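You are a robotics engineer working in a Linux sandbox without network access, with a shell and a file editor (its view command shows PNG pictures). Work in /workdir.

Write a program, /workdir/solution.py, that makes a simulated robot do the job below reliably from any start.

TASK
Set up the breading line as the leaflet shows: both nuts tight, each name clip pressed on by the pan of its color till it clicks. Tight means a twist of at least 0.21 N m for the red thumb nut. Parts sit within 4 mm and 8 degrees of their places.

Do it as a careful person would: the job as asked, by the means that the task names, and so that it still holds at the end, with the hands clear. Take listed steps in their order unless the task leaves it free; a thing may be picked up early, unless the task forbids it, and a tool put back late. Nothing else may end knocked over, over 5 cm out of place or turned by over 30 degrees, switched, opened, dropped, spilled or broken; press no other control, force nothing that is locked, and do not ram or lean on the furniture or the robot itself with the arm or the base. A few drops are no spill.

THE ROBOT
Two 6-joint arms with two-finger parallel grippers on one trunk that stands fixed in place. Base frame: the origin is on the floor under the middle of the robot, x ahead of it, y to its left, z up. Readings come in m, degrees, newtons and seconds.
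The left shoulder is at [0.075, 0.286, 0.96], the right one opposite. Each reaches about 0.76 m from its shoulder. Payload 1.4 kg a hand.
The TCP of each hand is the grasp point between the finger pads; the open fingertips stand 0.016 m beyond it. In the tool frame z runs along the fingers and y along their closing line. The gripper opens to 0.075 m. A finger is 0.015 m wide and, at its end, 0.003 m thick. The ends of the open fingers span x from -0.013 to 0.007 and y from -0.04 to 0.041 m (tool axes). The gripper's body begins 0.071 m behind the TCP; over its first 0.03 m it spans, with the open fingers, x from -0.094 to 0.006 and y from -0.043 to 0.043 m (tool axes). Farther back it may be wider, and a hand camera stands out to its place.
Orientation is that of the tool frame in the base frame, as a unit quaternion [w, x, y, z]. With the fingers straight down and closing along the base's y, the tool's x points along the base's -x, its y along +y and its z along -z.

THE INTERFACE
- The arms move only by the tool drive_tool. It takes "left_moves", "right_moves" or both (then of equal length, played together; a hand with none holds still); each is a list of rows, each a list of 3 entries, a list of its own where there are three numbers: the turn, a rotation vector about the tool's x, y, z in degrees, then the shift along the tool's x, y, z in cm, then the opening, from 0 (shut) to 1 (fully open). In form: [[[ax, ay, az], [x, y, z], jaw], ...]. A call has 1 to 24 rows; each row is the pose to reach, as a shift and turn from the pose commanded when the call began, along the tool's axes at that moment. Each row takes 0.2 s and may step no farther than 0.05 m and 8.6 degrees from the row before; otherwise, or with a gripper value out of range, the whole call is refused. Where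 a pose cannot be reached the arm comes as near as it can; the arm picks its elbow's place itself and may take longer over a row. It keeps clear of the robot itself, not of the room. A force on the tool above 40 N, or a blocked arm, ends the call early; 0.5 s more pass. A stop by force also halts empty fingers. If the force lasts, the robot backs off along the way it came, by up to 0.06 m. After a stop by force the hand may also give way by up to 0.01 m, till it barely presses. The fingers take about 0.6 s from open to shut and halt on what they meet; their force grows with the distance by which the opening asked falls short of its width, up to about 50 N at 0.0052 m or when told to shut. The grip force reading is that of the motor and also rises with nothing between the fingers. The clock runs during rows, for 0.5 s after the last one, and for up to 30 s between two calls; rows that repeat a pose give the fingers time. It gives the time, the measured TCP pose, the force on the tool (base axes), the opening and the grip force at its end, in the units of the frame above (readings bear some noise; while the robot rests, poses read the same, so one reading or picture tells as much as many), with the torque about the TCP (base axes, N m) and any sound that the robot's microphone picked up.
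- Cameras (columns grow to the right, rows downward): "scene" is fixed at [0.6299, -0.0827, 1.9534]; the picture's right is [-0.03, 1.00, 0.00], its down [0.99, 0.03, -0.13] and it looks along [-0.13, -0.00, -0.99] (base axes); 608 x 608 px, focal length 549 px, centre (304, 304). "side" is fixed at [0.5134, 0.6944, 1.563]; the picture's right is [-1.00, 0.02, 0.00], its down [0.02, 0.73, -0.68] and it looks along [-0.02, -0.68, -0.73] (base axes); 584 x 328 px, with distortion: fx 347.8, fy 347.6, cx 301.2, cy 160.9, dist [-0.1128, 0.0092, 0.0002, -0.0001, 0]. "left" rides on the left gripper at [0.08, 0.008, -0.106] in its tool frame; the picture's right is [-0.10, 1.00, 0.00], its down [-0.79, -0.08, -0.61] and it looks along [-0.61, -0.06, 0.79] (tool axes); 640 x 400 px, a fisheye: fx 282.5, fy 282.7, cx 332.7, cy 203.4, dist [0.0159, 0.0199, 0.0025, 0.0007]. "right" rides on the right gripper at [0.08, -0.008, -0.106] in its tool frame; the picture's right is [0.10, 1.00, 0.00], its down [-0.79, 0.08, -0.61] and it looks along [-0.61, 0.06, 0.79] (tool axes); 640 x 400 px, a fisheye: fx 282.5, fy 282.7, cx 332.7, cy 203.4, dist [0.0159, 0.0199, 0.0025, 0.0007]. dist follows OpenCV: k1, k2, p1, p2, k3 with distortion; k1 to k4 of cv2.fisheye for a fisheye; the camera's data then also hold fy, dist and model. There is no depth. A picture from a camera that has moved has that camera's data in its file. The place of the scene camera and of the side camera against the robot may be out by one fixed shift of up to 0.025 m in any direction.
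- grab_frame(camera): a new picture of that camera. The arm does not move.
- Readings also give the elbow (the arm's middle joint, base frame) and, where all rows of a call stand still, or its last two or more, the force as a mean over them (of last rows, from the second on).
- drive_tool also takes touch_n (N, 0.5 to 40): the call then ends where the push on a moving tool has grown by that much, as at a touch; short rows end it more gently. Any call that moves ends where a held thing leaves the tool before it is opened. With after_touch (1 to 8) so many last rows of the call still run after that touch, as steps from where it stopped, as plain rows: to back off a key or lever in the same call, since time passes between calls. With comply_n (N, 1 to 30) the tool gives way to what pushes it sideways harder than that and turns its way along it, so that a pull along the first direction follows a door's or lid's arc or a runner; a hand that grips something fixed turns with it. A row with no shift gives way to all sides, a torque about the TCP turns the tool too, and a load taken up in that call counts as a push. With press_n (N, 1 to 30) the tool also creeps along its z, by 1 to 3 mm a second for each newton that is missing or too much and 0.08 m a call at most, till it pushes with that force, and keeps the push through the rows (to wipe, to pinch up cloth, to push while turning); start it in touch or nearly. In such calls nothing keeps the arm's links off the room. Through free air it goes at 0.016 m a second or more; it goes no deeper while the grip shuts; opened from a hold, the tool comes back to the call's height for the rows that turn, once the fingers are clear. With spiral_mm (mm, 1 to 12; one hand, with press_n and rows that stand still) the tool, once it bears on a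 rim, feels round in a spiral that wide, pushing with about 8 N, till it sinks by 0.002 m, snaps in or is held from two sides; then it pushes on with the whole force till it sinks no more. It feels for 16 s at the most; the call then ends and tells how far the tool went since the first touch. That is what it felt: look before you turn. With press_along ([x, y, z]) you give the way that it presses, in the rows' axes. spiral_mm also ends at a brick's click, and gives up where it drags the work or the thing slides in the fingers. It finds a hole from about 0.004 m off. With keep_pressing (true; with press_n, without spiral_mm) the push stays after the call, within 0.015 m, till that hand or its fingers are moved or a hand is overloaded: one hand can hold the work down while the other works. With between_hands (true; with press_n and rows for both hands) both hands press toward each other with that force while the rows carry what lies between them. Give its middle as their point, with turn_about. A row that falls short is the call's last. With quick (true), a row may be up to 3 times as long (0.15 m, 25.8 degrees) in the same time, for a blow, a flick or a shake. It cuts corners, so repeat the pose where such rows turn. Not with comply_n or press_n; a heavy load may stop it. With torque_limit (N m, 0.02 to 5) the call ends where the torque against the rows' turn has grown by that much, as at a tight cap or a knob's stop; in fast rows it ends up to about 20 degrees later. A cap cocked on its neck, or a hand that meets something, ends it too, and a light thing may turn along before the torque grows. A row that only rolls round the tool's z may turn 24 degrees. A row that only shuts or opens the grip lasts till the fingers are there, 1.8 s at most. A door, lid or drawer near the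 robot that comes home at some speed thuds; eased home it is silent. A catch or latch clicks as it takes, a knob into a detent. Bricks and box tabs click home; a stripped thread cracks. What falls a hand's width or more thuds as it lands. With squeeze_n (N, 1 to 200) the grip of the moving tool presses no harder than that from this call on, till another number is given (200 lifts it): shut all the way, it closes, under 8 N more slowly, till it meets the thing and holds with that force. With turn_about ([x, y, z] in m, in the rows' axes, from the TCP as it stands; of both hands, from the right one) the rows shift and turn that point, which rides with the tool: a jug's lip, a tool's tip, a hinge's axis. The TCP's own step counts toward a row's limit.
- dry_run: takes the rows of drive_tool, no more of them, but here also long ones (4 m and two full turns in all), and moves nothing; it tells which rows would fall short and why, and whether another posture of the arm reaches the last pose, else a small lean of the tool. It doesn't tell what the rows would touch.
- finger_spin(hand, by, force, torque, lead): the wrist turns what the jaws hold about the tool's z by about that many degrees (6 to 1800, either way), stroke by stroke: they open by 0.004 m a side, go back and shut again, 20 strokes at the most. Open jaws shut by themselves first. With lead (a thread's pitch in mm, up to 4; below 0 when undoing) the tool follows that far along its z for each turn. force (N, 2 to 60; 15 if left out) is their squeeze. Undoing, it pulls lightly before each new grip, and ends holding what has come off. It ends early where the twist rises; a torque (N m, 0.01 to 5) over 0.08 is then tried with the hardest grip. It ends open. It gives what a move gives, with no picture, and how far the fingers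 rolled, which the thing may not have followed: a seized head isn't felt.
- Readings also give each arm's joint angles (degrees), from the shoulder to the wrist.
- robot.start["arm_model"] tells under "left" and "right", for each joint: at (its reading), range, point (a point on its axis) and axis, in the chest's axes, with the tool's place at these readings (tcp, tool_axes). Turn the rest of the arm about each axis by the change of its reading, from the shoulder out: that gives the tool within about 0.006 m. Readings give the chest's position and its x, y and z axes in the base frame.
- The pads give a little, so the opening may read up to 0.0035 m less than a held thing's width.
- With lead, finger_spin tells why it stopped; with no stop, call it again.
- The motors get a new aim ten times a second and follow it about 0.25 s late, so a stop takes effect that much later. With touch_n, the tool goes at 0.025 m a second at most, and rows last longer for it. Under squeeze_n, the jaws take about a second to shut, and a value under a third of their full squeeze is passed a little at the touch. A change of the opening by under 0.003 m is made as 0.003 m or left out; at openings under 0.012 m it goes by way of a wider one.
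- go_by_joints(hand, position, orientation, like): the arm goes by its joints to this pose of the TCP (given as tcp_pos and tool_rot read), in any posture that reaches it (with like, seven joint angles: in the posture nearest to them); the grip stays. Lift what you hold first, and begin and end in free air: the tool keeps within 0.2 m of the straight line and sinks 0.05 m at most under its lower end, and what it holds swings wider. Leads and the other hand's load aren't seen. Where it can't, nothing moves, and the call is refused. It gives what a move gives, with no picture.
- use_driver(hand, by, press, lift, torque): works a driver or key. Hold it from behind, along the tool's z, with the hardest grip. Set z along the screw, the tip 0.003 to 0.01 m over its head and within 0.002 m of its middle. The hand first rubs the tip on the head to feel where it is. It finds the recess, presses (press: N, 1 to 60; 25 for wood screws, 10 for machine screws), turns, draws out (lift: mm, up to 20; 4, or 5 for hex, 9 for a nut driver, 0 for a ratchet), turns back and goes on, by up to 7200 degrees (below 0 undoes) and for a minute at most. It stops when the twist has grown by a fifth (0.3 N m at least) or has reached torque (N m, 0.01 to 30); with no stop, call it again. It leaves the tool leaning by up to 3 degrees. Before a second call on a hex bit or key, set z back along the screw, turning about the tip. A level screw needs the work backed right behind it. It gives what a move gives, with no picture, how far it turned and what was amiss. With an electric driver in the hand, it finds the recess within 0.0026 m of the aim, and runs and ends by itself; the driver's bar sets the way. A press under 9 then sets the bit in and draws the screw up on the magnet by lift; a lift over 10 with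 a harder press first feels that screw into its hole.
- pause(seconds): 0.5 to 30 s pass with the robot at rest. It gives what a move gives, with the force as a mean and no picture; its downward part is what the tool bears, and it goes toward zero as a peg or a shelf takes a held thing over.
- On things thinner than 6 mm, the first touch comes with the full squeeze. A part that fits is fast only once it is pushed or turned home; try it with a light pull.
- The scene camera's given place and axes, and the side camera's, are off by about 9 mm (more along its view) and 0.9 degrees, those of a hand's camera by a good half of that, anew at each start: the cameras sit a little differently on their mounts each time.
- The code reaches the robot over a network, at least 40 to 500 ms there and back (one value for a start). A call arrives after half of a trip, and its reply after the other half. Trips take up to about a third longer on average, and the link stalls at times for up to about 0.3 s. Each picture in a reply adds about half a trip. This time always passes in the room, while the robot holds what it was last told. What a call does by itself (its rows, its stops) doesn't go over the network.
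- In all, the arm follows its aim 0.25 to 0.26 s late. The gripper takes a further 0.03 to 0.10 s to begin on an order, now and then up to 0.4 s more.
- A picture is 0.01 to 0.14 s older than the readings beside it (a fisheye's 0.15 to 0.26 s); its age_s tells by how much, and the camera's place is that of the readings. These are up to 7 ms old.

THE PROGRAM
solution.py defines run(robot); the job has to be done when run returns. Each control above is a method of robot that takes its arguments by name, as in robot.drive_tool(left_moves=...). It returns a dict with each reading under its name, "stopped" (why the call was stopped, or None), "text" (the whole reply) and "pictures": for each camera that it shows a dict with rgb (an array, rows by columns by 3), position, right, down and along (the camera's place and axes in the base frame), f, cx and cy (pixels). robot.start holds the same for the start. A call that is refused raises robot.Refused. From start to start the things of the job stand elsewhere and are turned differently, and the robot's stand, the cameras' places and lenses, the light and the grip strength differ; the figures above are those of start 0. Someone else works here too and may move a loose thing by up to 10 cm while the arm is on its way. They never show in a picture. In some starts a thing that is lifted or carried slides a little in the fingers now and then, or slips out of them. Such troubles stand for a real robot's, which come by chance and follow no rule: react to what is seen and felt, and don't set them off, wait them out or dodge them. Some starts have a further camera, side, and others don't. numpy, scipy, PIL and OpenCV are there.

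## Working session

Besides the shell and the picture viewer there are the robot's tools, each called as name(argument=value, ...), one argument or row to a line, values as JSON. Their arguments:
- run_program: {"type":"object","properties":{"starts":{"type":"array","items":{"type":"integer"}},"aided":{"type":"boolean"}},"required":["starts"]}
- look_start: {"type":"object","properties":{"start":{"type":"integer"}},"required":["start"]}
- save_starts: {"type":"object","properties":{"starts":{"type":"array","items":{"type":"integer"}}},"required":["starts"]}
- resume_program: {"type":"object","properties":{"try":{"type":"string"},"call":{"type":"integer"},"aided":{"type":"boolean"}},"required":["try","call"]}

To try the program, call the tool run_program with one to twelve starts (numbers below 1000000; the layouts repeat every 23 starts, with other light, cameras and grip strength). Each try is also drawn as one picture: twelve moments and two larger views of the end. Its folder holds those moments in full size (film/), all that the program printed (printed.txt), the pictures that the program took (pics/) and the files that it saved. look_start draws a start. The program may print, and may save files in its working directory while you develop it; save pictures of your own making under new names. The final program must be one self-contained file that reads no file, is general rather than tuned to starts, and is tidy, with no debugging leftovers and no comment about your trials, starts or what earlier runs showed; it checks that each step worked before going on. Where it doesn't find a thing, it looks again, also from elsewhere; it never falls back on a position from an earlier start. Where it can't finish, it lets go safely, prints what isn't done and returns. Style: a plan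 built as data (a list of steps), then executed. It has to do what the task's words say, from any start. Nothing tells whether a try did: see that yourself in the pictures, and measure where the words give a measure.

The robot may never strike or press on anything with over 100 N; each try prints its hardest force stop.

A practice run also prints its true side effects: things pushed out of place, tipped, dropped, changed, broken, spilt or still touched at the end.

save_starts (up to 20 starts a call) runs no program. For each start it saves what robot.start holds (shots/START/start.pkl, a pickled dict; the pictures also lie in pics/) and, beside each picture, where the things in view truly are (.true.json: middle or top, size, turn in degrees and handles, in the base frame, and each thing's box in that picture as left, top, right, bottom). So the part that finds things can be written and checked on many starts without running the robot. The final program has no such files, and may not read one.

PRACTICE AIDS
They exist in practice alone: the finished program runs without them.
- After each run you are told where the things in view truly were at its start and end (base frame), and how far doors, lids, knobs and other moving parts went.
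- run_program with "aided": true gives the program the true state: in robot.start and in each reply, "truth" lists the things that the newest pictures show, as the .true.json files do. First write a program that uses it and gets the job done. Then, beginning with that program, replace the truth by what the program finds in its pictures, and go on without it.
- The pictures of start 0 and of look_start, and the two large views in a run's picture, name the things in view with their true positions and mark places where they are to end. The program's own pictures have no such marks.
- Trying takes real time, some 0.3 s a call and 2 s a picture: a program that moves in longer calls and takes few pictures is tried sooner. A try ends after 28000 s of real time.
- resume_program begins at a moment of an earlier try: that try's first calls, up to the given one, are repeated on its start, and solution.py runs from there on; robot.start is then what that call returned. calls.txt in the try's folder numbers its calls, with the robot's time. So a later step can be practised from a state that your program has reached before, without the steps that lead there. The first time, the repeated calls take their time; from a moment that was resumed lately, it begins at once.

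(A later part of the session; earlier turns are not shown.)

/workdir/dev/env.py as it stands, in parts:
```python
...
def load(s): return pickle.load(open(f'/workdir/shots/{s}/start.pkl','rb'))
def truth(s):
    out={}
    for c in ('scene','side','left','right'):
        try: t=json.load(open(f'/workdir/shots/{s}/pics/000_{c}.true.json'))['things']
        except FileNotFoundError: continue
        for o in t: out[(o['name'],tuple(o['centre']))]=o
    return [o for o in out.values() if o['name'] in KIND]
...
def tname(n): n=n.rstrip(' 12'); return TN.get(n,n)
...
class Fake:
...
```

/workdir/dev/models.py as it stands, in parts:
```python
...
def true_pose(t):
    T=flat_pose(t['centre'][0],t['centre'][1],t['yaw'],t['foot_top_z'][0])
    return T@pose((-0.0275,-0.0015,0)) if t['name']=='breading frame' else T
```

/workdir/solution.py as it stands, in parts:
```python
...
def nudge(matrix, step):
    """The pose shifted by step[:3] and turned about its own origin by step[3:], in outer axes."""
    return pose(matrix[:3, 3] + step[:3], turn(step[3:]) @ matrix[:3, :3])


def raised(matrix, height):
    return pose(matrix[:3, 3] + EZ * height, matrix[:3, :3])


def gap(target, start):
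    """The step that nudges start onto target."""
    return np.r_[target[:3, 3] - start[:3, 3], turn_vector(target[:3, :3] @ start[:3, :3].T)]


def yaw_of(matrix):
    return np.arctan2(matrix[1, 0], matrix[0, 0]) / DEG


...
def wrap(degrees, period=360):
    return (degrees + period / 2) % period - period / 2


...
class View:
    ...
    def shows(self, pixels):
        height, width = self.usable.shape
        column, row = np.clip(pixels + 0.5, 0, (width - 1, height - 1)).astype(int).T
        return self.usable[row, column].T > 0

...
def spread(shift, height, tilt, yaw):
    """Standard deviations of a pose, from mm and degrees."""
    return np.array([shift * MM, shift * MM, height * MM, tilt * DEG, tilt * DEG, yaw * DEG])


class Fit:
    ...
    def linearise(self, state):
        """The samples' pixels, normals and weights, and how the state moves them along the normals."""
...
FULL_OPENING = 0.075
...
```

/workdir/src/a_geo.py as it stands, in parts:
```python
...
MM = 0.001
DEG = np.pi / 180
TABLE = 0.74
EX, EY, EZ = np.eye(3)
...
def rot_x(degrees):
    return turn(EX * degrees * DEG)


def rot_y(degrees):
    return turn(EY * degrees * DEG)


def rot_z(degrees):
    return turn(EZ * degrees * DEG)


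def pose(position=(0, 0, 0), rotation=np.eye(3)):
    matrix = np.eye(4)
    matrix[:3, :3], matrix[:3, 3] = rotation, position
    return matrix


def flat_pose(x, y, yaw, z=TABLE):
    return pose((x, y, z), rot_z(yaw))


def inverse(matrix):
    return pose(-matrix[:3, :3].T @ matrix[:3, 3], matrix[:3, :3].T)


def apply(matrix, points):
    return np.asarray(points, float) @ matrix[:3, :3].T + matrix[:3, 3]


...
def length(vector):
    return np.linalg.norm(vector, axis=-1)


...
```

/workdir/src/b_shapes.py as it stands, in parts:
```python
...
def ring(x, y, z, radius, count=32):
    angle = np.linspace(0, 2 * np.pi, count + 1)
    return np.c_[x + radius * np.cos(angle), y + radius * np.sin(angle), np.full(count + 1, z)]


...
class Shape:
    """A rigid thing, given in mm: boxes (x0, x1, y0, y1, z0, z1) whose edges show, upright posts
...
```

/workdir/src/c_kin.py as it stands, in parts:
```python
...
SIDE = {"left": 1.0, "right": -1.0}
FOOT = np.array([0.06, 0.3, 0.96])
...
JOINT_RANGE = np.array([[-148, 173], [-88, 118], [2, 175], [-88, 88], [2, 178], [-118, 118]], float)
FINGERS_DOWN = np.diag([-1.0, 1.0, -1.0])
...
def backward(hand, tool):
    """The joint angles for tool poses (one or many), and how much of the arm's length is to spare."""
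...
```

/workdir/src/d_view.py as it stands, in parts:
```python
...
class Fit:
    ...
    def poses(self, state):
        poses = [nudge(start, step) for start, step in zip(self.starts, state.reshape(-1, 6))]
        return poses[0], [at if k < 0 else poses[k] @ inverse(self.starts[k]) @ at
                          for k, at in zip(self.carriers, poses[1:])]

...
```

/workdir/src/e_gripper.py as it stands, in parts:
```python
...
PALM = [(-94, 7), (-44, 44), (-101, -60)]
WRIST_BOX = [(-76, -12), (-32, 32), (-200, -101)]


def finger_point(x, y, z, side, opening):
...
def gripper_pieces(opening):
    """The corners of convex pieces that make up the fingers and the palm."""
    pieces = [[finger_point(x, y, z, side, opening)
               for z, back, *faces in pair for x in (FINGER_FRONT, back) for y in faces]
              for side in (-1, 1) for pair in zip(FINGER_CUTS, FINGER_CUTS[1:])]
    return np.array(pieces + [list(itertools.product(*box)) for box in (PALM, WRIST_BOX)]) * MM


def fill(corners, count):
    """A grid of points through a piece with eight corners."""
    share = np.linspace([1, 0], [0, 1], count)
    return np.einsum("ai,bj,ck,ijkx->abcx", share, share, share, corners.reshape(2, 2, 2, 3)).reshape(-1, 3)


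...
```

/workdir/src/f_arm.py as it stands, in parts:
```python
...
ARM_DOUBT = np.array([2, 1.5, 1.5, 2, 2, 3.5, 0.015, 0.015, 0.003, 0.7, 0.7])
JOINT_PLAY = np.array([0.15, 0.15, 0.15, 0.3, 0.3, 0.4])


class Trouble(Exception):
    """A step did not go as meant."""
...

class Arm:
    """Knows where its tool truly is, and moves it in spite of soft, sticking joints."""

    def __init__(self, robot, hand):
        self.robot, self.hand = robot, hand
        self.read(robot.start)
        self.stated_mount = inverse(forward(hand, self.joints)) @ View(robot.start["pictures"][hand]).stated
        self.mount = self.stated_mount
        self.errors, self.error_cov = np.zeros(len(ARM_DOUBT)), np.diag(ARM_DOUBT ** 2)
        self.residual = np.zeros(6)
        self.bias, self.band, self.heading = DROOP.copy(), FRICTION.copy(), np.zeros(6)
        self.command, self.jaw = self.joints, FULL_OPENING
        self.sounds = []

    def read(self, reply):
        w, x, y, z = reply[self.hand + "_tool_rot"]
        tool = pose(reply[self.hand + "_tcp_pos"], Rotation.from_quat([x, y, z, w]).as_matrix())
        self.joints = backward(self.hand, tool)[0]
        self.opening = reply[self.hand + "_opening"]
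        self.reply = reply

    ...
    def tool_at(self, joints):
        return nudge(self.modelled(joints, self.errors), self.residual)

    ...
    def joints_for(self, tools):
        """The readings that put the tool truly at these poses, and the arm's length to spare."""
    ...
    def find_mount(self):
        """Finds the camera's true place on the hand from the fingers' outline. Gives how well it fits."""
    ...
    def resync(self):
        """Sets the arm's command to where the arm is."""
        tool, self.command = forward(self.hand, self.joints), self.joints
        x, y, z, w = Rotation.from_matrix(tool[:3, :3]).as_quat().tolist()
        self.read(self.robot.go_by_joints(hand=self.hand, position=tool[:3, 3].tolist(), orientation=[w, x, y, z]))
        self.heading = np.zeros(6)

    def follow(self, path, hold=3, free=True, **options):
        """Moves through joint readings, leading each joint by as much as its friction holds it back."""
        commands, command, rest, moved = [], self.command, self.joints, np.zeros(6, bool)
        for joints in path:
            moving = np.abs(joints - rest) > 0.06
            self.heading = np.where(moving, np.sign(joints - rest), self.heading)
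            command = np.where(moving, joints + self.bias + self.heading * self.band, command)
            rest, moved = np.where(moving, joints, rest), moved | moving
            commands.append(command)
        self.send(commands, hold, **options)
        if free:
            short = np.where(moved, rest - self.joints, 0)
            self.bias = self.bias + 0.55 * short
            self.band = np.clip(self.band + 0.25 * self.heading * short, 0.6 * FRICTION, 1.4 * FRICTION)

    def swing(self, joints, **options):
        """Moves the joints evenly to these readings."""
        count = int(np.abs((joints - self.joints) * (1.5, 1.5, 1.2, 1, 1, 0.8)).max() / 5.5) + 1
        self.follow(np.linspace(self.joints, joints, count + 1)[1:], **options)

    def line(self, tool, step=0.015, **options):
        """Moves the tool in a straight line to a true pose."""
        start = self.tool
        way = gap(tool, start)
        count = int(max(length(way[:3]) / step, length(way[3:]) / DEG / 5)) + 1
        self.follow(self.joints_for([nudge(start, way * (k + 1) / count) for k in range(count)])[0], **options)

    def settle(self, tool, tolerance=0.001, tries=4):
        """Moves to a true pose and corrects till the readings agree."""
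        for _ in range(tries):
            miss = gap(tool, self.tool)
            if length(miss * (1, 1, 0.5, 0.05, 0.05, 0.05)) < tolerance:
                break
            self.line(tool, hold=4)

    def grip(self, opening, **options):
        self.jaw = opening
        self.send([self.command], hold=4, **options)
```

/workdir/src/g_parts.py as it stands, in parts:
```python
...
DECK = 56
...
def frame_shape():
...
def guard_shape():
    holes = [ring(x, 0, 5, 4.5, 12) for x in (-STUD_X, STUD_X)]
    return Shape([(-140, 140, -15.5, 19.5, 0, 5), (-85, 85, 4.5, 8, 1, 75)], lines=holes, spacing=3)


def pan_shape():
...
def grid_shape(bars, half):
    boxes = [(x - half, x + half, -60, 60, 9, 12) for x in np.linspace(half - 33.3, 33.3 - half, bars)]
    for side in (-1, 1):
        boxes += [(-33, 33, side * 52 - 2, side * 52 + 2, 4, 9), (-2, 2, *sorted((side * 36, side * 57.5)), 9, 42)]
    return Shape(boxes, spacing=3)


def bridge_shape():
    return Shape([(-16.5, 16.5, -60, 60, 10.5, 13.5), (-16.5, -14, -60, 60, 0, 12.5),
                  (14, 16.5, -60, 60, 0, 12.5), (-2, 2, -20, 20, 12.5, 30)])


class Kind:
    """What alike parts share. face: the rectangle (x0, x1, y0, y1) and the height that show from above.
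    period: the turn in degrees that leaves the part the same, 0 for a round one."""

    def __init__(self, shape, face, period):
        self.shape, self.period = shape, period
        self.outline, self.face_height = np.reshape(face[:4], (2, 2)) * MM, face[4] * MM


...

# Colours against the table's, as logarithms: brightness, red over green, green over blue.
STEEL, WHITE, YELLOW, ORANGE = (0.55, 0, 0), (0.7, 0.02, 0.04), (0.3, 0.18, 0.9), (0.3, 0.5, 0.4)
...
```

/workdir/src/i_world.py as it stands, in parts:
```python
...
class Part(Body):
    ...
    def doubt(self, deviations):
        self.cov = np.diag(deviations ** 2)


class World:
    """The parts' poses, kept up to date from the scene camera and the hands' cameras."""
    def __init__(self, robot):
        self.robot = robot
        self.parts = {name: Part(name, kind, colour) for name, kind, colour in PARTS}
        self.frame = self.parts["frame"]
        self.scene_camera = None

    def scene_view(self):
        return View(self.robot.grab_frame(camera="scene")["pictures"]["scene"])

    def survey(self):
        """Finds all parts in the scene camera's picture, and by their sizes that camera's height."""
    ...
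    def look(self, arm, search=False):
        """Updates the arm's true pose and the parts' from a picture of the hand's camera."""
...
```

View /workdir/v/a.png

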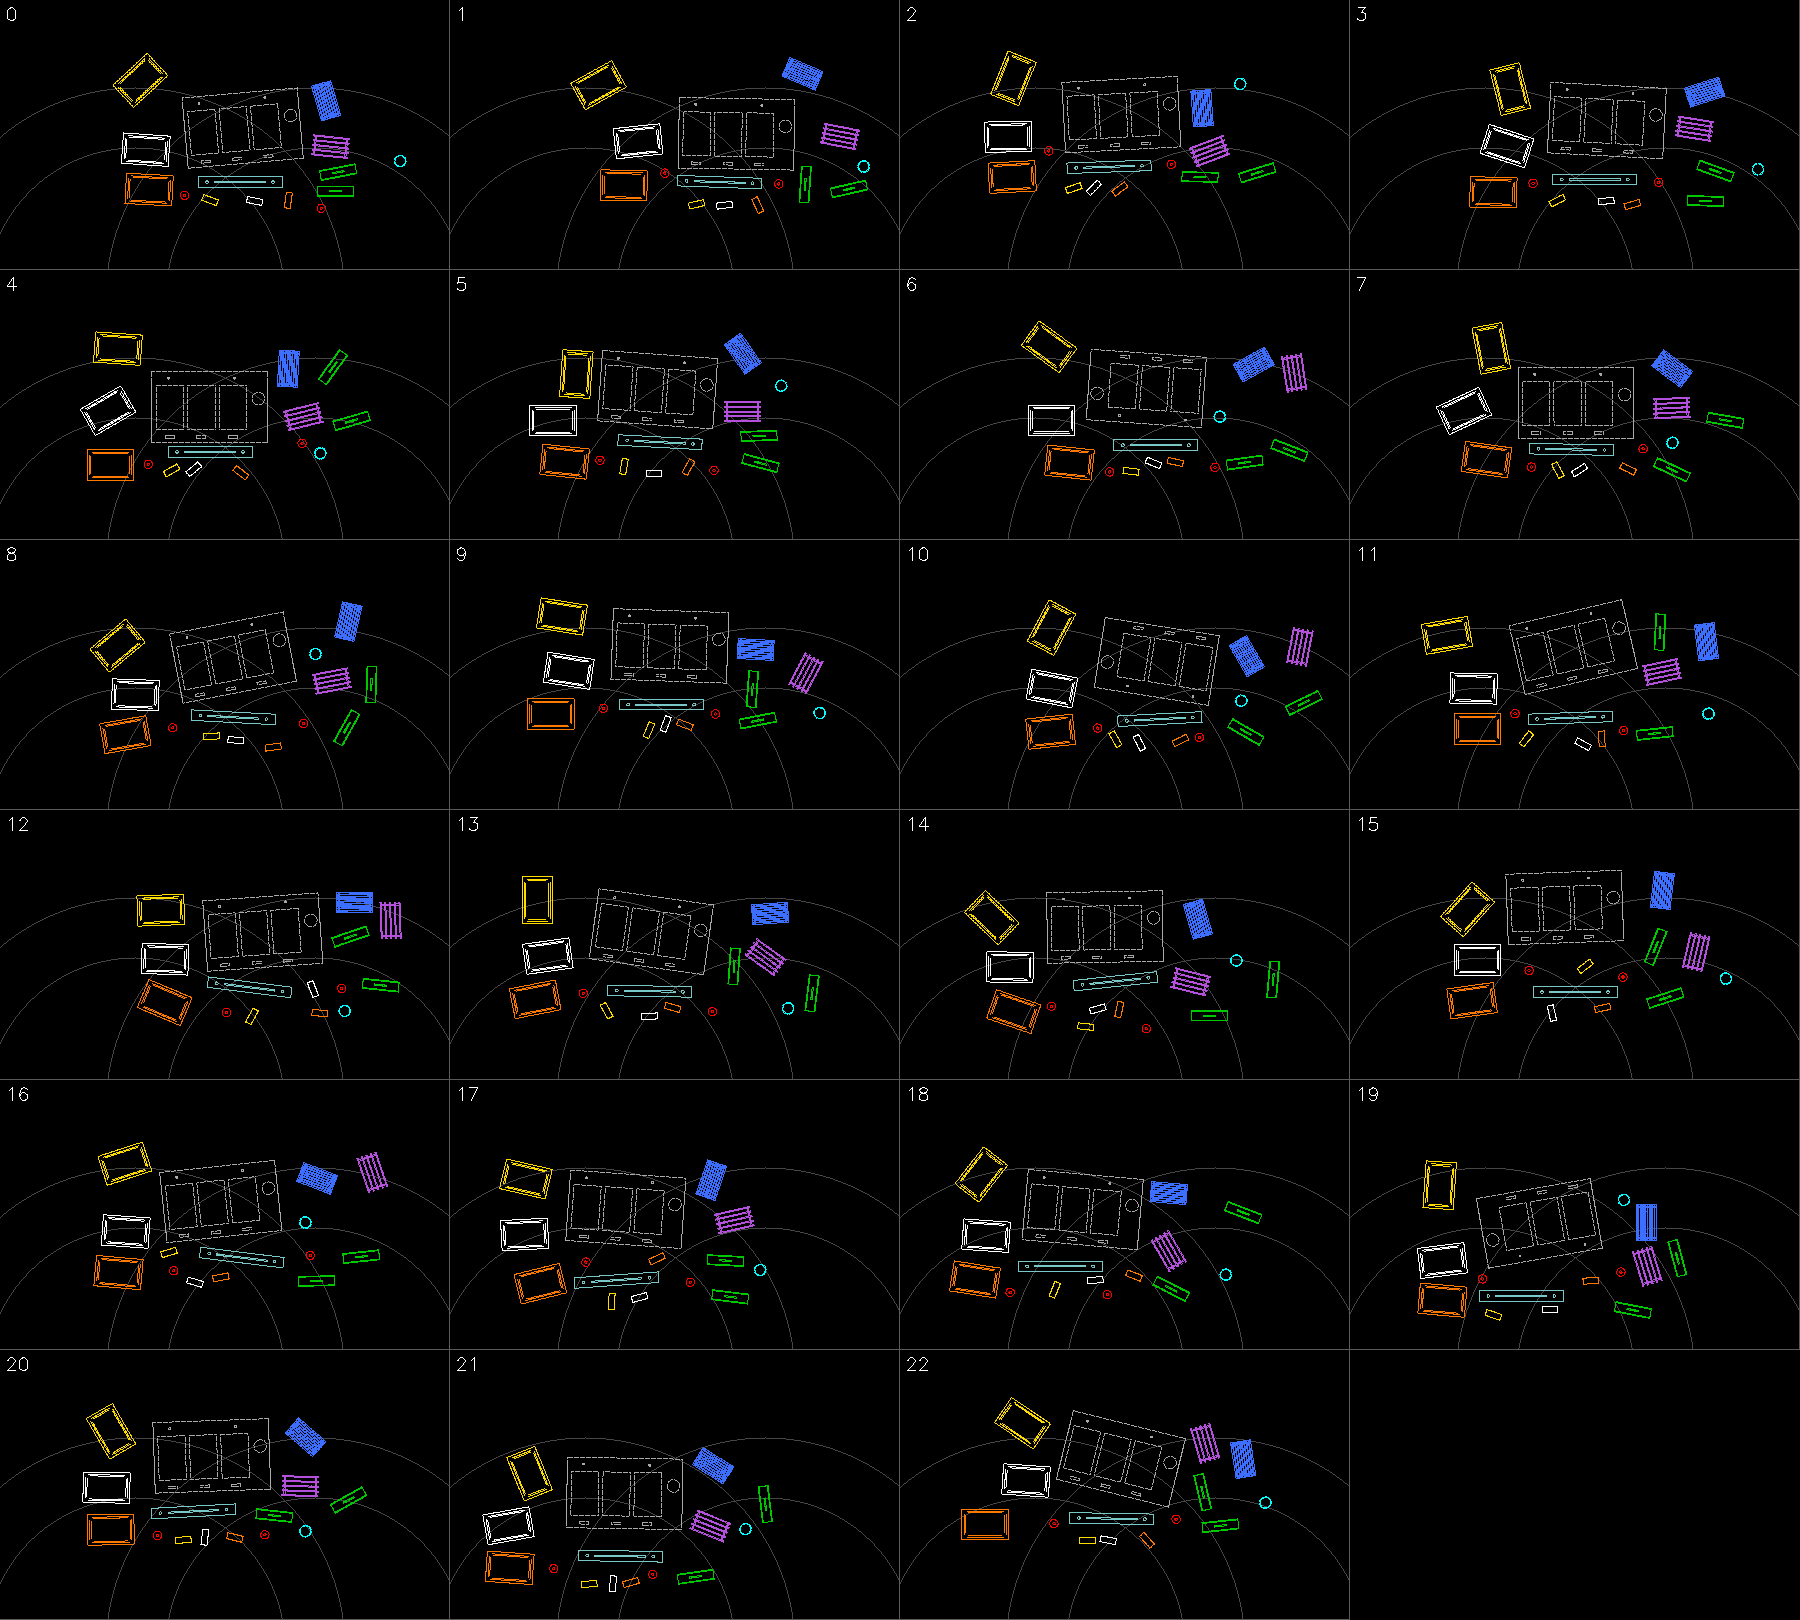

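```bash
cd /workdir && cat > src/j_terrain.py <<'EOF'
# ---------------------------------------------------------------- keeping the hand clear

MARGINS = (1, 2, 3, 5, 7, 10, 14, 20)
TERRAIN_ORIGIN, TERRAIN_SIZE = np.array([-0.1, -0.95]), (1200, 1900)


class Terrain:
    """The height of what stands on the table, in cells of 1 mm, grown sideways by each of the margins."""

    def __init__(self, things):
        tops = []
        for shape, at in things:
            solids = [list(itertools.product(*box)) for box in np.stack([shape.low, shape.high], -1)]
            solids += [np.vstack([ring(x, y, z, radius) for z in ends]) for x, y, radius, *ends in shape.posts]
            tops += [apply(at, corners) for corners in solids]
        heights = np.full(TERRAIN_SIZE, TABLE, np.float32)
        for corners in sorted(tops, key=lambda corners: corners[:, 2].max()):
            cells = ((corners[:, :2] - TERRAIN_ORIGIN) / MM).round().astype(np.int32)[:, ::-1]
            cv2.fillConvexPoly(heights, cv2.convexHull(cells), float(corners[:, 2].max()))
        self.layers = []
        for step in np.diff((0, *MARGINS)):
            heights = cv2.dilate(heights, cv2.getStructuringElement(cv2.MORPH_ELLIPSE, (2 * step + 1,) * 2))
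            self.layers.append(heights)
        self.layers = np.array(self.layers)

    def height_over(self, poses, points, levels):
        """For each pose, how high its points stay over the terrain, each grown by the margin of its level."""
        points = points @ np.swapaxes(poses[..., :3, :3], -1, -2) + poses[..., None, :3, 3]
        cells = ((points[..., :2] - TERRAIN_ORIGIN) / MM + 0.5).astype(int).clip(0, np.subtract(TERRAIN_SIZE, 1))
        ground = self.layers[np.minimum(levels, len(MARGINS) - 1), cells[..., 0], cells[..., 1]]
        return (points[..., 2] - ground).min(-1)


def hand_points(opening, mount):
    """Points on the gripper and its camera, with the level of margin that each needs."""
    boxes = [[(x - 12, x + 12) for x in mount[:3, 3] / MM], CAMERA_STALK]
    pieces = list(gripper_pieces(opening)) + [np.array(list(itertools.product(*box))) * MM for box in boxes]
    points = np.vstack([fill(corners, 6 if k < 9 else 4) for k, corners in enumerate(pieces)])
    points = points[np.unique((points / 0.003).round(), axis=0, return_index=True)[1]]
    return points, np.digitize(-points[:, 2], np.array([0, 15, 35, 55]) * MM)
EOF
python - <<'EOF'
import re
p='/workdir/src/e_gripper.py'; s=open(p).read()
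s=s.replace("WRIST_BOX = [(-76, -12), (-32, 32), (-200, -101)]\n","WRIST_BOX = [(-76, -12), (-32, 32), (-200, -101)]\nCAMERA_STALK = [(0, 80), (-12, 12), (-125, -100)]\n")
open(p,'w').write(s)
EOF
cat > t.py <<'EOF'
exec(open('/workdir/dev/env.py').read())
print(hand_points(0.02,pose((0.08,0.008,-0.106)))[0].shape)
def ok(h,T,sp=0.008):
    q,s=backward(h,T); return (s>sp)&((q>JOINT_RANGE[:,0]+6)&(q<JOINT_RANGE[:,1]-6)).all(-1)
# guard: max frame x for lean
for yaw in(-90,-80,-100):
  for lean in (0,10,15,20,25,30):
    row=[]
    for yc in(-0.18,-0.1,0,0.05,0.1,0.19):
        G=np.array([pose((gx*MM,0.006,0.066),rot_z(a)@rot_y(-p)@FINGERS_DOWN)@pose((0,0,-0.009)) for gx in(-70,0,70) for a in(0,180) for p in range(-30,56,5)])
        best=0
        for xc in np.arange(0.4,0.72,0.005):
            S=flat_pose(xc,yc,yaw)@pose((0,0.098,0.076),rot_x(lean))
            if any(ok(h,S@G).any() for h in SIDE): best=xc
        row.append(best)
    print(yaw,lean,np.round(np.array(row)*1000))
for pitch in(30,40,45,50):
    row=[]
    for yc in(-0.18,-0.1,0,0.05,0.1,0.19):
        best=0
        for xc in np.arange(0.4,0.72,0.005):
            good=True
            for sx in(-1,1):
                p=apply(flat_pose(xc,yc,-90),(sx*.11,.098,.075))
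                heads=np.arange(-110,26,5)*-sx
                T=np.array([pose(p,rot_z(a)@rot_y(-pitch)@FINGERS_DOWN)@pose((0,0,-0.009)) for a in heads])
                good&=max(ok(h,T).sum() for h in SIDE)*5>=60
            if good: best=xc
        row.append(best)
    print('nut',pitch,np.round(np.array(row)*1000))
EOF
python t.py
```

```text
(1562, 3)
-90 0 [475. 475. 475. 475. 475. 475.]
-90 10 [520. 520. 520. 520. 520. 520.]
-90 15 [545. 545. 545. 545. 545. 545.]
-90 20 [570. 570. 570. 570. 570. 570.]
-90 25 [595. 595. 590. 595. 595. 595.]
-90 30 [625. 620. 615. 620. 620. 625.]
-80 0 [480. 510. 525. 525. 515. 500.]
-80 10 [520. 550. 570. 570. 565. 550.]
-80 15 [535. 570. 590. 595. 590. 575.]
-80 20 [555. 590. 610. 615. 610. 595.]
-80 25 [585. 610. 635. 635. 635. 625.]
-80 30 [610. 630. 655. 660. 660. 650.]
-100 0 [500. 515. 525. 520. 510. 475.]
-100 10 [550. 565. 570. 560. 550. 515.]
-100 15 [575. 590. 590. 585. 570. 530.]
-100 20 [600. 610. 610. 605. 590. 555.]
-100 25 [625. 635. 635. 625. 610. 585.]
-100 30 [650. 660. 655. 645. 630. 615.]
nut 30 [480. 480. 525. 505. 480. 485.]
nut 40 [505. 525. 565. 545. 525. 515.]
nut 45 [520. 545. 585. 565. 545. 530.]
nut 50 [535. 560. 600. 585. 560. 545.]
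```

```bash
cd /workdir && python - <<'EOF'
p='/workdir/src/j_terrain.py'; s=open(p).read()
a=s.index("    def height_over"); 
s=s[:a]+'''    def headroom(self, poses, cloud, extra=0):
        """For each pose, how high a cloud stays over the terrain, with its margins so many levels wider."""
        points, levels = cloud
        points = points @ np.swapaxes(poses[..., :3, :3], -1, -2) + poses[..., None, :3, 3]
        cells = ((points[..., :2] - TERRAIN_ORIGIN) / MM + 0.5).astype(int).clip(0, np.subtract(TERRAIN_SIZE, 1))
        ground = self.layers[np.minimum(levels + extra, len(MARGINS) - 1), cells[..., 0], cells[..., 1]]
        return (points[..., 2] - ground - levels * MM).min(-1)


def hand_cloud(opening, mount):
    """Points on the gripper and its camera, with the level of margin that each needs."""
    boxes = [[(x - 12, x + 12) for x in mount[:3, 3] / MM], CAMERA_STALK]
    pieces = list(gripper_pieces(opening)) + [np.array(list(itertools.product(*box))) * MM for box in boxes]
    points = np.vstack([fill(corners, count) for corners, count in zip(pieces, (6, 4, 4, 3) * 2 + (7, 4, 3, 4))])
    points = points[np.unique((points / 0.003).round(), axis=0, return_index=True)[1]]
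    return points, np.digitize(-points[:, 2], np.array([0, 15, 35, 55]) * MM)
'''
open(p,'w').write(s)

p='/workdir/src/g_parts.py'; s=open(p).read()
a=s.index("class Kind:"); b=s.index("# Colours against")
s=s[:a]+'''PINCH = pose((0, 0, -0.009))
PITCHES = (-25, -12, 0, 10, 20, 28, 35, 41, 46, 50, 54)


def hand_pose(point, heading, pitch):
    """The tool's pose when its fingertips pinch at a point, close level and lean toward a heading."""
    return pose(point, rot_z(heading) @ rot_y(-pitch) @ FINGERS_DOWN) @ PINCH


class Kind:
    """What alike parts share.
    face: the rectangle (x0, x1, y0, y1) and the height that show from above.
    period: the turn in degrees that leaves the part the same, 0 for a round one.
    holds: where the fingers may pinch it (x, y, z), the heading along its faces there, its width, a cost."""

    def __init__(self, shape, face, period, holds, squeeze=200):
        self.shape, self.period, self.squeeze = shape, period, squeeze
        self.outline, self.face_height = np.reshape(face[:4], (2, 2)) * MM, face[4] * MM
        self.turns = np.array([pose(rotation=rot_z(angle)) for angle in range(0, 360, period or 15)])
        ways = [(hand_pose(np.multiply(point, MM), heading + flip, pitch), width * MM, cost + (pitch / 40) ** 2)
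                for *point, heading, width, cost in holds for flip in (0, 180) for pitch in PITCHES]
        self.grasps, self.widths, self.costs = map(np.array, zip(*ways))


FRAME = Kind(frame_shape(), (-165, 220, -115, 120, DECK), 360,
             [(x, y, DECK - 2, 90, 14, abs(x - 27) / 50) for x in (-52.5, 52.5) for y in (-52, -35, 35, 52)])
GUARD = Kind(guard_shape(), (-140, 140, -15.5, 19.5, 5), 360,
             [(x, 6.25, 62, 0, 3.5, abs(x) / 70) for x in (-70, -45, -20, 0, 20, 45, 70)])
NUT = Kind(Shape(posts=[(0, 0, 14, 0, 16)], lines=[ring(0, 0, 16, 4, 12)]), (-14, 14, -14, 14, 14), 0,
           [(0, 0, 11.5, heading, 28, 0) for heading in range(0, 180, 15)])
PAN = Kind(pan_shape(), (-50.5, 50.5, -78, 78, 50), 180,
           [(x, y, 48, 90, 8, abs(y) / 50) for x in (-46.5, 46.5) for y in (-48, -24, 0, 24, 48)]
           + [(x, y, 48, 0, 8, 0.8 + abs(x) / 50) for x in (-22, 0, 22) for y in (-74, 74)])
TABS = [(0, y, 34, heading, width, cost) for y in (-46, 46) for heading, width, cost in ((90, 4, 0), (0, 21.5, 1))]
SIFTER = Kind(grid_shape(9, 2.5), (-33, 33, -60, 60, 12), 180, TABS)
DRAINER = Kind(grid_shape(5, 1.7), (-33, 33, -60, 60, 12), 180, TABS)
BRIDGE = Kind(bridge_shape(), (-16.5, 16.5, -60, 60, 12), 180, [(0, 0, 25, 90, 4, 0), (0, 0, 25, 0, 40, 1.5)])
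CLIP = Kind(Shape([(-26, 26, -10, 10, 0, 14)]), (-26, 26, -10, 10, 12), 180,
            [(0, 0, 11.5, 0, 20, 0), (0, 0, 11.5, 90, 52, 0.5)])
CUP = Kind(Shape(posts=[(0, 0, 19.5, 0, 85)], lines=[ring(0, 0, 85, 17.5)], spacing=3), (-20, 20, -20, 20, 85), 0,
           [(0, 0, 70, heading, 39, 0) for heading in range(0, 180, 15)], 25)

'''+s[b:]
open(p,'w').write(s)
EOF
cat > src/k_choose.py <<'EOF'
# ---------------------------------------------------------------- choosing arms and grasps

FINGER_ROOM, RELEASE_ROOM = 0.012, 0.007


def reach_cost(arm, tools):
    """How awkward it is for the arm to come down to each of the poses; infinite where it cannot."""
    cost = 0
    for height in (0, 0.04):
        joints, spare = arm.joints_for(tools + np.outer((0, 0, height, 0), (0, 0, 0, 1)))
        room = np.minimum(joints - JOINT_RANGE[:, 0], JOINT_RANGE[:, 1] - joints).min(-1)
        cost = cost + np.where((spare > 0.004) & (room > 5), np.exp(1 - spare / 0.012) + np.exp(1 - room / 8), np.inf)
    return cost


def clearance_cost(arm, terrain, tools, openings):
    """How tight it is around the gripper at each of the poses; infinite where it would touch."""
    cost = np.full(len(tools), np.inf)
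    for opening in set(openings):
        cloud, clear = hand_cloud(opening, arm.mount), np.flatnonzero(openings == opening)
        for extra, price in enumerate((3, 1.2, 0.4, 0)):
            clear = clear[terrain.headroom(tools[clear], cloud, extra) > 0.5 * MM]
            cost[clear] = price
    return cost


def grasp_costs(arm, kind, at, terrain, room, worth=True):
    """The cost of each of a kind's grasps on a part at this pose."""
    tools = at @ kind.grasps
    cost = reach_cost(arm, tools)
    usable = np.isfinite(cost) & worth
    cost[~usable] = np.inf
    cost[usable] += clearance_cost(arm, terrain, tools[usable], kind.widths[usable] + room)
    return cost
EOF
cat > dev/offline.py <<'EOF'
exec(open('/workdir/dev/env.py').read())
def truth_world(s):
    st=load(s); R=Fake(st); W=World(R); W.arms=[Arm(R,h) for h in SIDE]; th=truth(s)
    for p in W.parts.values():
        o=[o for o in th if o['name']==tname(p.name)][0]; th.remove(o); p.pose=true_pose(o)
    return W
EOF
cat > t.py <<'EOF'
exec(open('/workdir/dev/offline.py').read())
for s in range(23):
    W=truth_world(s); t0=time.time(); T=Terrain([(p.shape,p.pose) for p in W.parts.values()]); t1=time.time(); out=[]
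    for p in W.parts.values():
        c=[grasp_costs(a,p.kind,p.pose,T,FINGER_ROOM)+p.kind.costs for a in W.arms]
        m=min(x.min() for x in c)
        if m>2.5: out.append(f'{p.name} {m:.1f}')
    print(s,'%.2f %.2f'%(t1-t0,time.time()-t1),', '.join(out))
print(len(hand_cloud(0.02,W.arms[0].mount)[0]))
EOF
python t.py
```

```text
0 0.13 0.21 yellow pan inf
1 0.09 0.18 yellow pan 3.8, sifting grid inf
2 0.05 0.16 frame 3.0, yellow pan 3.9, cup inf
3 0.05 0.19 yellow pan 3.0, sifting grid inf
4 0.05 0.17 yellow pan inf, bridge 1 5.3
5 0.05 0.19 sifting grid inf
6 0.05 0.21 frame 2.7, yellow pan inf, sifting grid 4.5, draining grid 3.1
7 0.04 0.19 yellow pan 6.0, sifting grid 5.2
8 0.13 0.17 sifting grid inf
9 0.06 0.18 frame 4.1, yellow pan 7.5, sifting grid 2.6
10 0.05 0.21 yellow pan 3.0
11 0.05 0.19 frame 2.6, yellow pan 3.7, bridge 1 6.2
12 0.05 0.19 yellow pan 3.1, sifting grid 5.5, bridge 1 2.8
13 0.04 0.19 yellow pan 3.1, sifting grid 2.9
14 0.05 0.20 
15 0.05 0.18 frame 3.6, yellow pan 2.8, sifting grid inf
16 0.10 0.17 frame 2.5, yellow pan inf, sifting grid 5.4, draining grid 6.0
17 0.05 0.20 yellow pan 3.3, sifting grid 2.6
18 0.05 0.20 yellow pan inf, sifting grid 2.6
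19 0.04 0.20 
20 0.05 0.19 frame 3.6, yellow pan inf, sifting grid inf
21 0.05 0.21 
22 0.04 0.15 frame 3.3, yellow pan inf
924
```

```bash
cd /workdir && cat > t.py <<'EOF'
exec(open('/workdir/dev/offline.py').read())
for s in range(23):
    W=truth_world(s)
    for n,gone in(('yellow pan',('white pan','orange pan')),('sifting grid',('draining grid',)),('draining grid',()),('cup',('sifting grid','draining grid','bridge 1','bridge 2')),('bridge 1',('sifting grid','draining grid')),('bridge 2',('sifting grid','draining grid'))):
        p=W.parts[n]; T=Terrain([(q.shape,q.pose) for q in W.parts.values() if q.name not in gone and q is not p]); k=p.kind
        a=W.arms[0 if p.pose[1,3]>0.1 else 1]
        c=grasp_costs(a,k,p.pose,T,FINGER_ROOM)
        if c.min()<2.0: continue
        P=(p.pose@k.grasps@inverse(PINCH))[:,:3,3]; r=length(P[:,:2]-FOOT[:2]*(1,SIDE[a.hand])).min()
        row=[]
        for lean in(0,10,20,30):
          for yaw in(0,15,30,45):
            best=np.inf
            for sl,sy in itertools.product((-1,1),(-1,1)):
                G=p.pose@k.grasps@inverse(PINCH); ax=np.cross(G[:,:3,1],EZ)
                G[:,:3,:3]=rot_z(sy*yaw)@Rotation.from_rotvec(ax*sl*lean*DEG).as_matrix()@G[:,:3,:3]; G=G@PINCH
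                cc=reach_cost(a,G); u=np.isfinite(cc); cc[u]+=clearance_cost(a,T,G[u],k.widths[u]+0.02); best=min(best,cc.min())
            row.append('%4.1f'%best if best<99 else '  - ')
          row.append('|')
        print(s,n[:6],'r %.3f'%r,' '.join(row))
EOF
python t.py
```

```text
0 yellow r 0.655  2.4  0.3  0.1  0.1 |  0.4  0.1  0.0  0.1 |  0.1  0.0  0.0  0.0 |  0.0  0.0  0.0  0.0 |
1 siftin r 0.745   -    -    -    -  |   -    -    -    -  |   -    -    -    -  |   -    -    -    -  |
2 cup r 0.715   -    -    -    -  |   -    -    -    -  |  3.5  3.5  3.5  3.5 |  1.2  1.2  1.2  1.2 |
4 yellow r 0.678  2.6   -    -    -  |  2.3  2.1   -   2.2 |  3.3  1.0  1.3  0.5 |  4.0  2.3  0.4  0.1 |
5 siftin r 0.675   -   1.7  0.3  0.4 |  4.3  0.2  0.3  0.2 |  1.5  0.1  0.1  0.1 |  0.6  0.1  0.1  1.3 |
6 yellow r 0.671  2.3  0.6  0.4  0.3 |  0.6  0.3  0.3  0.2 |  0.2  0.2  0.1  0.1 |  0.1  0.1  0.0  0.1 |
9 yellow r 0.683  3.3  2.8   -    -  |  2.1  2.2  2.5  1.2 |  1.4  1.0  1.0  0.3 |  1.0  0.4  0.2  0.1 |
12 siftin r 0.687  3.0  2.0   -    -  |  2.1  2.0  4.1   -  |  1.5  1.1  1.1  3.3 |  0.8  0.5  0.5  0.4 |
15 siftin r 0.677   -   0.7  0.9   -  |  2.4  0.7  0.3  1.0 |  2.8  0.6  0.1  0.2 |  2.4  0.5  0.1  0.1 |
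16 siftin r 0.647  2.6  0.0  0.0  0.2 |  0.8  0.0  0.0  0.0 |  0.6  0.0  0.0  0.0 |  0.5  0.0  0.0  0.0 |
16 draini r 0.671  3.7  0.5  0.2  0.2 |  0.7  0.2  0.2  0.2 |  0.1  0.1  0.1  0.1 |  0.0  0.0  0.0  0.1 |
20 siftin r 0.669   -   0.7  0.2  0.2 |  0.9  0.2  0.1  0.1 |  0.2  0.1  0.1  0.1 |  0.0  0.0  0.0  0.1 |
22 yellow r 0.681   -   1.5  0.8  0.6 |  1.8  0.6  0.5  0.4 |  0.4  0.3  0.2  0.3 |  0.1  0.1  0.1  0.2 |
```

```bash
cd /workdir && python - <<'EOF'
p='/workdir/src/g_parts.py'; s=open(p).read()
s=s.replace("PITCHES = (-25, -12, 0, 10, 20, 28, 35, 41, 46, 50, 54)","PITCHES = (-25, -12, 0, 10, 20, 28, 35, 41, 46, 50, 54, 59, 65, 72)")
open(p,'w').write(s)
p='/workdir/src/f_arm.py'; s=open(p).read()
s=s.replace("JOINT_PLAY = np.array([0.15, 0.15, 0.15, 0.3, 0.3, 0.4])\n","""JOINT_PLAY = np.array([0.15, 0.15, 0.15, 0.3, 0.3, 0.4])
USABLE = JOINT_RANGE + [[3, -3], [3, -3], [17, -3], [2, -2], [3, -3], [2, -2]]
PARKED = np.array([-75, 0, 85, 80, 90, 0.0])
""")
s=s.replace("""        for joints in path:
            moving""","""        for joints in np.clip(path, *USABLE.T):
            moving""")
s=s.replace('''    def swing(self, joints, **options):
        """Moves the joints evenly to these readings."""
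        count = int(np.abs((joints - self.joints) * (1.5, 1.5, 1.2, 1, 1, 0.8)).max() / 5.5) + 1
        self.follow(np.linspace(self.joints, joints, count + 1)[1:], **options)

    def line(self, tool, step=0.015, **options):
        """Moves the tool in a straight line to a true pose."""
        start = self.tool
        way = gap(tool, start)
        count = int(max(length(way[:3]) / step, length(way[3:]) / DEG / 5)) + 1
        self.follow(self.joints_for([nudge(start, way * (k + 1) / count) for k in range(count)])[0], **options)
''','''    def straight(self, start, end, step=0.015):
        """The readings along a straight line between two true poses."""
        way = gap(end, start)
        count = int(max(length(way[:3]) / step, length(way[3:]) / DEG / 5)) + 1
        return np.clip(self.joints_for([nudge(start, way * k / count) for k in range(count + 1)])[0], *USABLE.T)

    def swing(self, joints):
        self.follow(evenly(self.joints, joints)[1:])

    def line(self, tool, step=0.015, **options):
        self.follow(self.straight(self.tool, tool, step)[1:], **options)
''')
s=s.replace('''class Arm:''','''def evenly(start, end):
    """The readings along an even turn of all joints."""
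    return np.linspace(start, end, int(np.abs((end - start) * (1.5, 1.5, 1.2, 1, 1, 0.8)).max() / 5.5) + 2)


class Arm:''')
s=s.replace("        self.sounds = []\n","        self.load = None\n")
open(p,'w').write(s)
p='/workdir/src/i_world.py'; s=open(p).read()
s=s.replace("        self.scene_camera = None\n","        self.scene_camera = None\n        self.arms = [Arm(robot, hand) for hand in SIDE]\n")
s=s.replace('''    def scene_view(self):''','''    def terrain(self, without=None):
        return Terrain([(part.shape, part.pose) for part in self.parts.values()
                        if part is not without and not part.holder])

    def scene_view(self):''')
open(p,'w').write(s)
EOF
sed -i 's/ W.arms=\[Arm(R,h) for h in SIDE\];//' dev/offline.py
cat > src/l_handle.py <<'EOF'
# ---------------------------------------------------------------- carrying parts

def cloud_of(arm):
    """The cloud of the hand with what it holds."""
    points, levels = hand_cloud(max(arm.opening, arm.jaw), arm.mount)
    if arm.load:
        held = apply(arm.load.in_hand, arm.load.shape.points[::2])
        points, levels = np.vstack([points, held]), np.r_[levels, np.zeros(len(held), int)]
    return points, levels


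def travel(world, arm, goal):
    """Goes to a true pose by the lowest way that is clear."""
    terrain, cloud, start = world.terrain(), cloud_of(arm), arm.tool
    for level in min(start[2, 3], goal[2, 3]) + np.arange(0, 0.25, 0.015):
        up, down = (arm.straight(end, raised(end, max(level - end[2, 3], 0)), 0.025) for end in (start, goal))
        across = evenly(up[-1], down[-1])
        tools = np.array([arm.tool_at(joints) for joints in np.linspace(up[-1], down[-1], 3 * len(across))])
        if terrain.headroom(tools, cloud, 4).min() > 0.012:
            break
    arm.follow(np.vstack([up[1:-1], across, down[::-1][1:]]))


def height_to_clear(world, arm, tool, extra):
    """How far the hand has to be over a pose to be clear of everything there."""
    return max(0.0, -world.terrain().headroom(tool, cloud_of(arm), extra))


def park(world, arm):
    if np.abs(arm.joints - PARKED).max() > 10:
        travel(world, arm, arm.tool_at(PARKED))


def take_turn(world, arm):
    """Has the other arm make room."""
    for other in world.arms:
        if other is not arm:
            park(world, other)


def close_in(world, arm, part, goal, heights):
    """Comes down on goal(), a pose that follows from what each new picture shows."""
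    for height in heights:
        arm.settle(raised(goal(), height))
        world.look(arm)


def reach_for(world, arm, part, grasp, width):
    """Brings the open fingers round a part."""
    take_turn(world, arm)
    arm.jaw = min(width + FINGER_ROOM, FULL_OPENING)
    planned = part.pose @ grasp
    height = height_to_clear(world, arm, planned, 5)
    travel(world, arm, raised(planned, height + 0.02))
    world.look(arm, search=True)
    close_in(world, arm, part, lambda: part.pose @ grasp, (height + 0.002, 0))
    arm.settle(part.pose @ grasp)


def pick(world, arm, part, index):
    kind = part.kind
    reach_for(world, arm, part, kind.grasps[index], kind.widths[index])
    arm.grip(0, squeeze_n=kind.squeeze)
    arm.load, part.holder, part.carrier = part, arm, "camera"
    part.in_hand = inverse(arm.tool) @ part.pose
    part.doubt(spread(2, 1.5, 2, 3))
    arm.empty_bias = arm.bias
    arm.line(raised(arm.tool, 0.02))
    world.look(arm, search=True)


def let_go(world, arm, room=RELEASE_ROOM):
    part = arm.load
    part.pose = arm.tool @ part.in_hand
    arm.grip(max(arm.opening + room + 0.002, 0.013))
    arm.load = part.holder = part.carrier = None
    arm.bias = arm.empty_bias
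    part.doubt(spread(2, 2, 1, 2))
EOF
cat > dev/wrap.py <<'EOF'


import pickle as _pk, time as _t, base64 as _b, zlib as _z, traceback as _tb, os as _os, sys as _sys
class Rec:
    def __init__(s,robot): s.r=robot; s.start=robot.start; s.Refused=robot.Refused; s.log=[]; s.n=globals().get('CALL0',0); s.truth=None
    def __getattr__(s,n):
        f=getattr(s.r,n)
        def g(**k):
            d=f(**k); s.n+=1
            if d.get('truth'): s.truth=d['truth']
            if n!='grab_frame':
                if d.get('stopped'): print('  STOP',s.n,d['stopped'])
                snd=[l for l in d['text'].split('\n') if 'sound' in l.lower() or 'heard' in l.lower()]
                if snd: print('  SND',s.n,snd)
            s.log.append((n,k,d)); return d
        return g
    def note(s,*a): s.log.append(('note',a,None))
    def save(s): _pk.dump((s.start,s.log),open('log.pkl','wb'))
np.set_printoptions(suppress=True,precision=1,linewidth=200)
def g6(v): return np.r_[v[:3]/MM,v[3:]/DEG]
def ori(yaw=0,pitch=0): return rot_z(yaw)@rot_y(-pitch)@FINGERS_DOWN
def _draw(fit,sc=2):
    im=cv2.resize((255*(fit.view.rgb/255.)**.8).astype('u1'),None,fx=sc,fy=sc,interpolation=cv2.INTER_CUBIC)
    if len(fit.owner)>=10:
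        for p,m in zip(fit.linearise(fit.state)[0],fit.match):
            cv2.circle(im,tuple(int(v) for v in ((p+.5)*sc-.5)*8),5,(0,255,0) if m>0.3 else (255,0,255),-1,cv2.LINE_AA,3)
    return im[::-1,::-1,::-1].copy() if fit.view.fisheye else im[...,::-1]
def _state(world):
    return dict(parts={n:{k:(v.hand if k=='holder' and v else v) for k,v in vars(p).items() if k not in('shape','kind')} for n,p in world.parts.items()},
        arms={a.hand:{k:(v.name if k=='load' and v else v) for k,v in vars(a).items() if k not in('robot','reply')} for a in world.arms},
        world={k:v for k,v in vars(world).items() if k not in('robot','parts','frame','arms')})
def _restore(world,st):
    arms={a.hand:a for a in world.arms}; vars(world).update(st['world'])
    for n,d in st['parts'].items():
        p=world.parts[n]; vars(p).update(d); p.holder=arms.get(p.holder)
    for h,d in st['arms'].items():
        a=arms[h]; vars(a).update(d); a.load=world.parts.get(a.load)
STATES={}; LOOKS=[]; VERBOSE=False; FOCUS=[None]
def mark(world,name):
    STATES[name]=(world.robot.n,_pk.dumps(_state(world))); print('MARK',name,world.robot.n,flush=True)
_look=World.look
def _look2(self,arm,*a,**k):
    before=_pk.dumps(_state(self)); fit=_look(self,arm,*a,**k); n=self.robot.n
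    LOOKS.append((n,arm.hand,before,_pk.dumps(_state(self))))
    _os.makedirs('fit',exist_ok=True); cv2.imwrite(f'fit/{n:04d}.jpg',_draw(fit))
    if VERBOSE:
        f=arm.load or FOCUS[0]
        print('  look',n,g6(gap(fit.camera,fit.starts[0])),'frame %.2f/%d'%(self.frame.agreement,self.frame.seen),f and '%s %.2f/%d'%(f.name,f.agreement,f.seen))
    return fit
World.look=_look2
def guarded(robot,body):
    robot=Rec(robot); world=World(robot)
    if 'RESUME' in globals(): _restore(world,_pk.loads(_z.decompress(_b.b64decode(RESUME))))
    try: body(world)
    except Exception: print(_tb.format_exc()[-1200:])
    robot.save(); _pk.dump((STATES,LOOKS),open('states.pkl','wb'))
EOF
cat > dev/mk.py <<'EOF'
# usage: mk.py script [try mark]
import sys,glob,pickle,base64,zlib
src=''.join(open(f).read() for f in sorted(glob.glob('/workdir/src/*.py')))
extra=''
if len(sys.argv)>2:
    d=glob.glob(f'/workdir/runs/{sys.argv[2]}*')[0]; n,st=pickle.load(open(d+'/states.pkl','rb'))[0][sys.argv[3]]
    extra=f"CALL0={n}\nRESUME={base64.b64encode(zlib.compress(st))!r}\n"; print('resume',d.split('/')[-1],'call',n)
open('/workdir/solution.py','w').write(src+'\n'+extra+open('/workdir/dev/wrap.py').read()+open(sys.argv[1]).read())
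compile(open('/workdir/solution.py').read(),'s','exec')
EOF
cat > dev/fits.py <<'EOF'
# usage: fits.py try ncols crop(x0,y0,x1,y1 or -) scale n n n ...
import sys,glob,cv2,numpy as np
d=glob.glob(f'/workdir/runs/{sys.argv[1]}*')[0]; nc=int(sys.argv[2]); sc=float(sys.argv[4]); ims=[]
fs=sorted(glob.glob(d+'/fit/*.jpg')); num=lambda f:int(f[-8:-4])
sel=[]
for a in sys.argv[5:]:
    lo,hi=(a.split('-')+[a])[:2]; sel+=[f for f in fs if int(lo)<=num(f)<=int(hi)]
for f in sel:
    im=cv2.imread(f)
    if sys.argv[3]!='-': x0,y0,x1,y1=map(int,sys.argv[3].split(',')); im=im[y0:y1,x0:x1]
    im=cv2.resize(im,None,fx=sc,fy=sc,interpolation=cv2.INTER_AREA if sc<1 else cv2.INTER_CUBIC); cv2.putText(im,str(num(f)),(4,18),0,.6,(0,255,255),2); ims.append(im)
while len(ims)%nc: ims.append(np.zeros_like(ims[0]))
cv2.imwrite('/workdir/v/a.png',np.vstack([np.hstack(ims[i:i+nc]) for i in range(0,len(ims),nc)]))
EOF
cat > dev/e4.py <<'EOF'
VERBOSE=True
def wake(world):
    for a in world.arms:
        s=SIDE[a.hand]; a.resync()
        a.swing(a.joints_for(pose((0.45,0.32*s,1.12),ori(-5*s,72)))[0])
        a.mount,ag=a.find_mount(); a.swing(PARKED)
    world.survey()
    for a in world.arms:
        s=SIDE[a.hand]
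        for p,y,t in(((0.38,0.3,1.0),0,0),((0.42,0.1,0.97),-80,10)):
            a.swing(a.joints_for(pose(np.multiply(p,(1,s,1)),ori(y*s,t)))[0]); world.look(a,True)
        a.swing(PARKED)
def body(world):
    wake(world); mark(world,'awake')
    g=world.parts['guard']; F=world.frame; FOCUS[0]=g
    if abs(wrap(yaw_of(g.pose)+91))>90: print('flip'); g.pose=g.pose@pose((0,0.004,0),rot_z(180))
    arm=world.arms[0]; T=world.terrain(); seat=lambda h,lean:F.pose@pose((0,0.098,0.056+h),rot_x(lean))
    for lean in(0,5,10,15,20,25):
        c=grasp_costs(arm,GUARD,g.pose,T,FINGER_ROOM)+GUARD.costs+reach_cost(arm,seat(0.02,lean)@GUARD.grasps)
        print(lean,c.min())
        if c.min()<4: break
    i=c.argmin(); print(GUARD.grasps[i])
    pick(world,arm,g,i); print('opening',arm.opening,g6(gap(inverse(g.in_hand),GUARD.grasps[i])))
    mark(world,'guard held')
    goal=lambda h:seat(h,lean)@inverse(g.in_hand)
    travel(world,arm,goal(0.05)); world.look(arm,True)
    for h in(0.04,0.03,0.03):
        arm.settle(goal(h)); world.look(arm); print('miss',g6(gap(g.pose,seat(h,lean))),arm.bias)
    mark(world,'guard over')
def run(robot): guarded(robot,body)
EOF
python dev/mk.py dev/e4.py
```

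```text
(no output)
```

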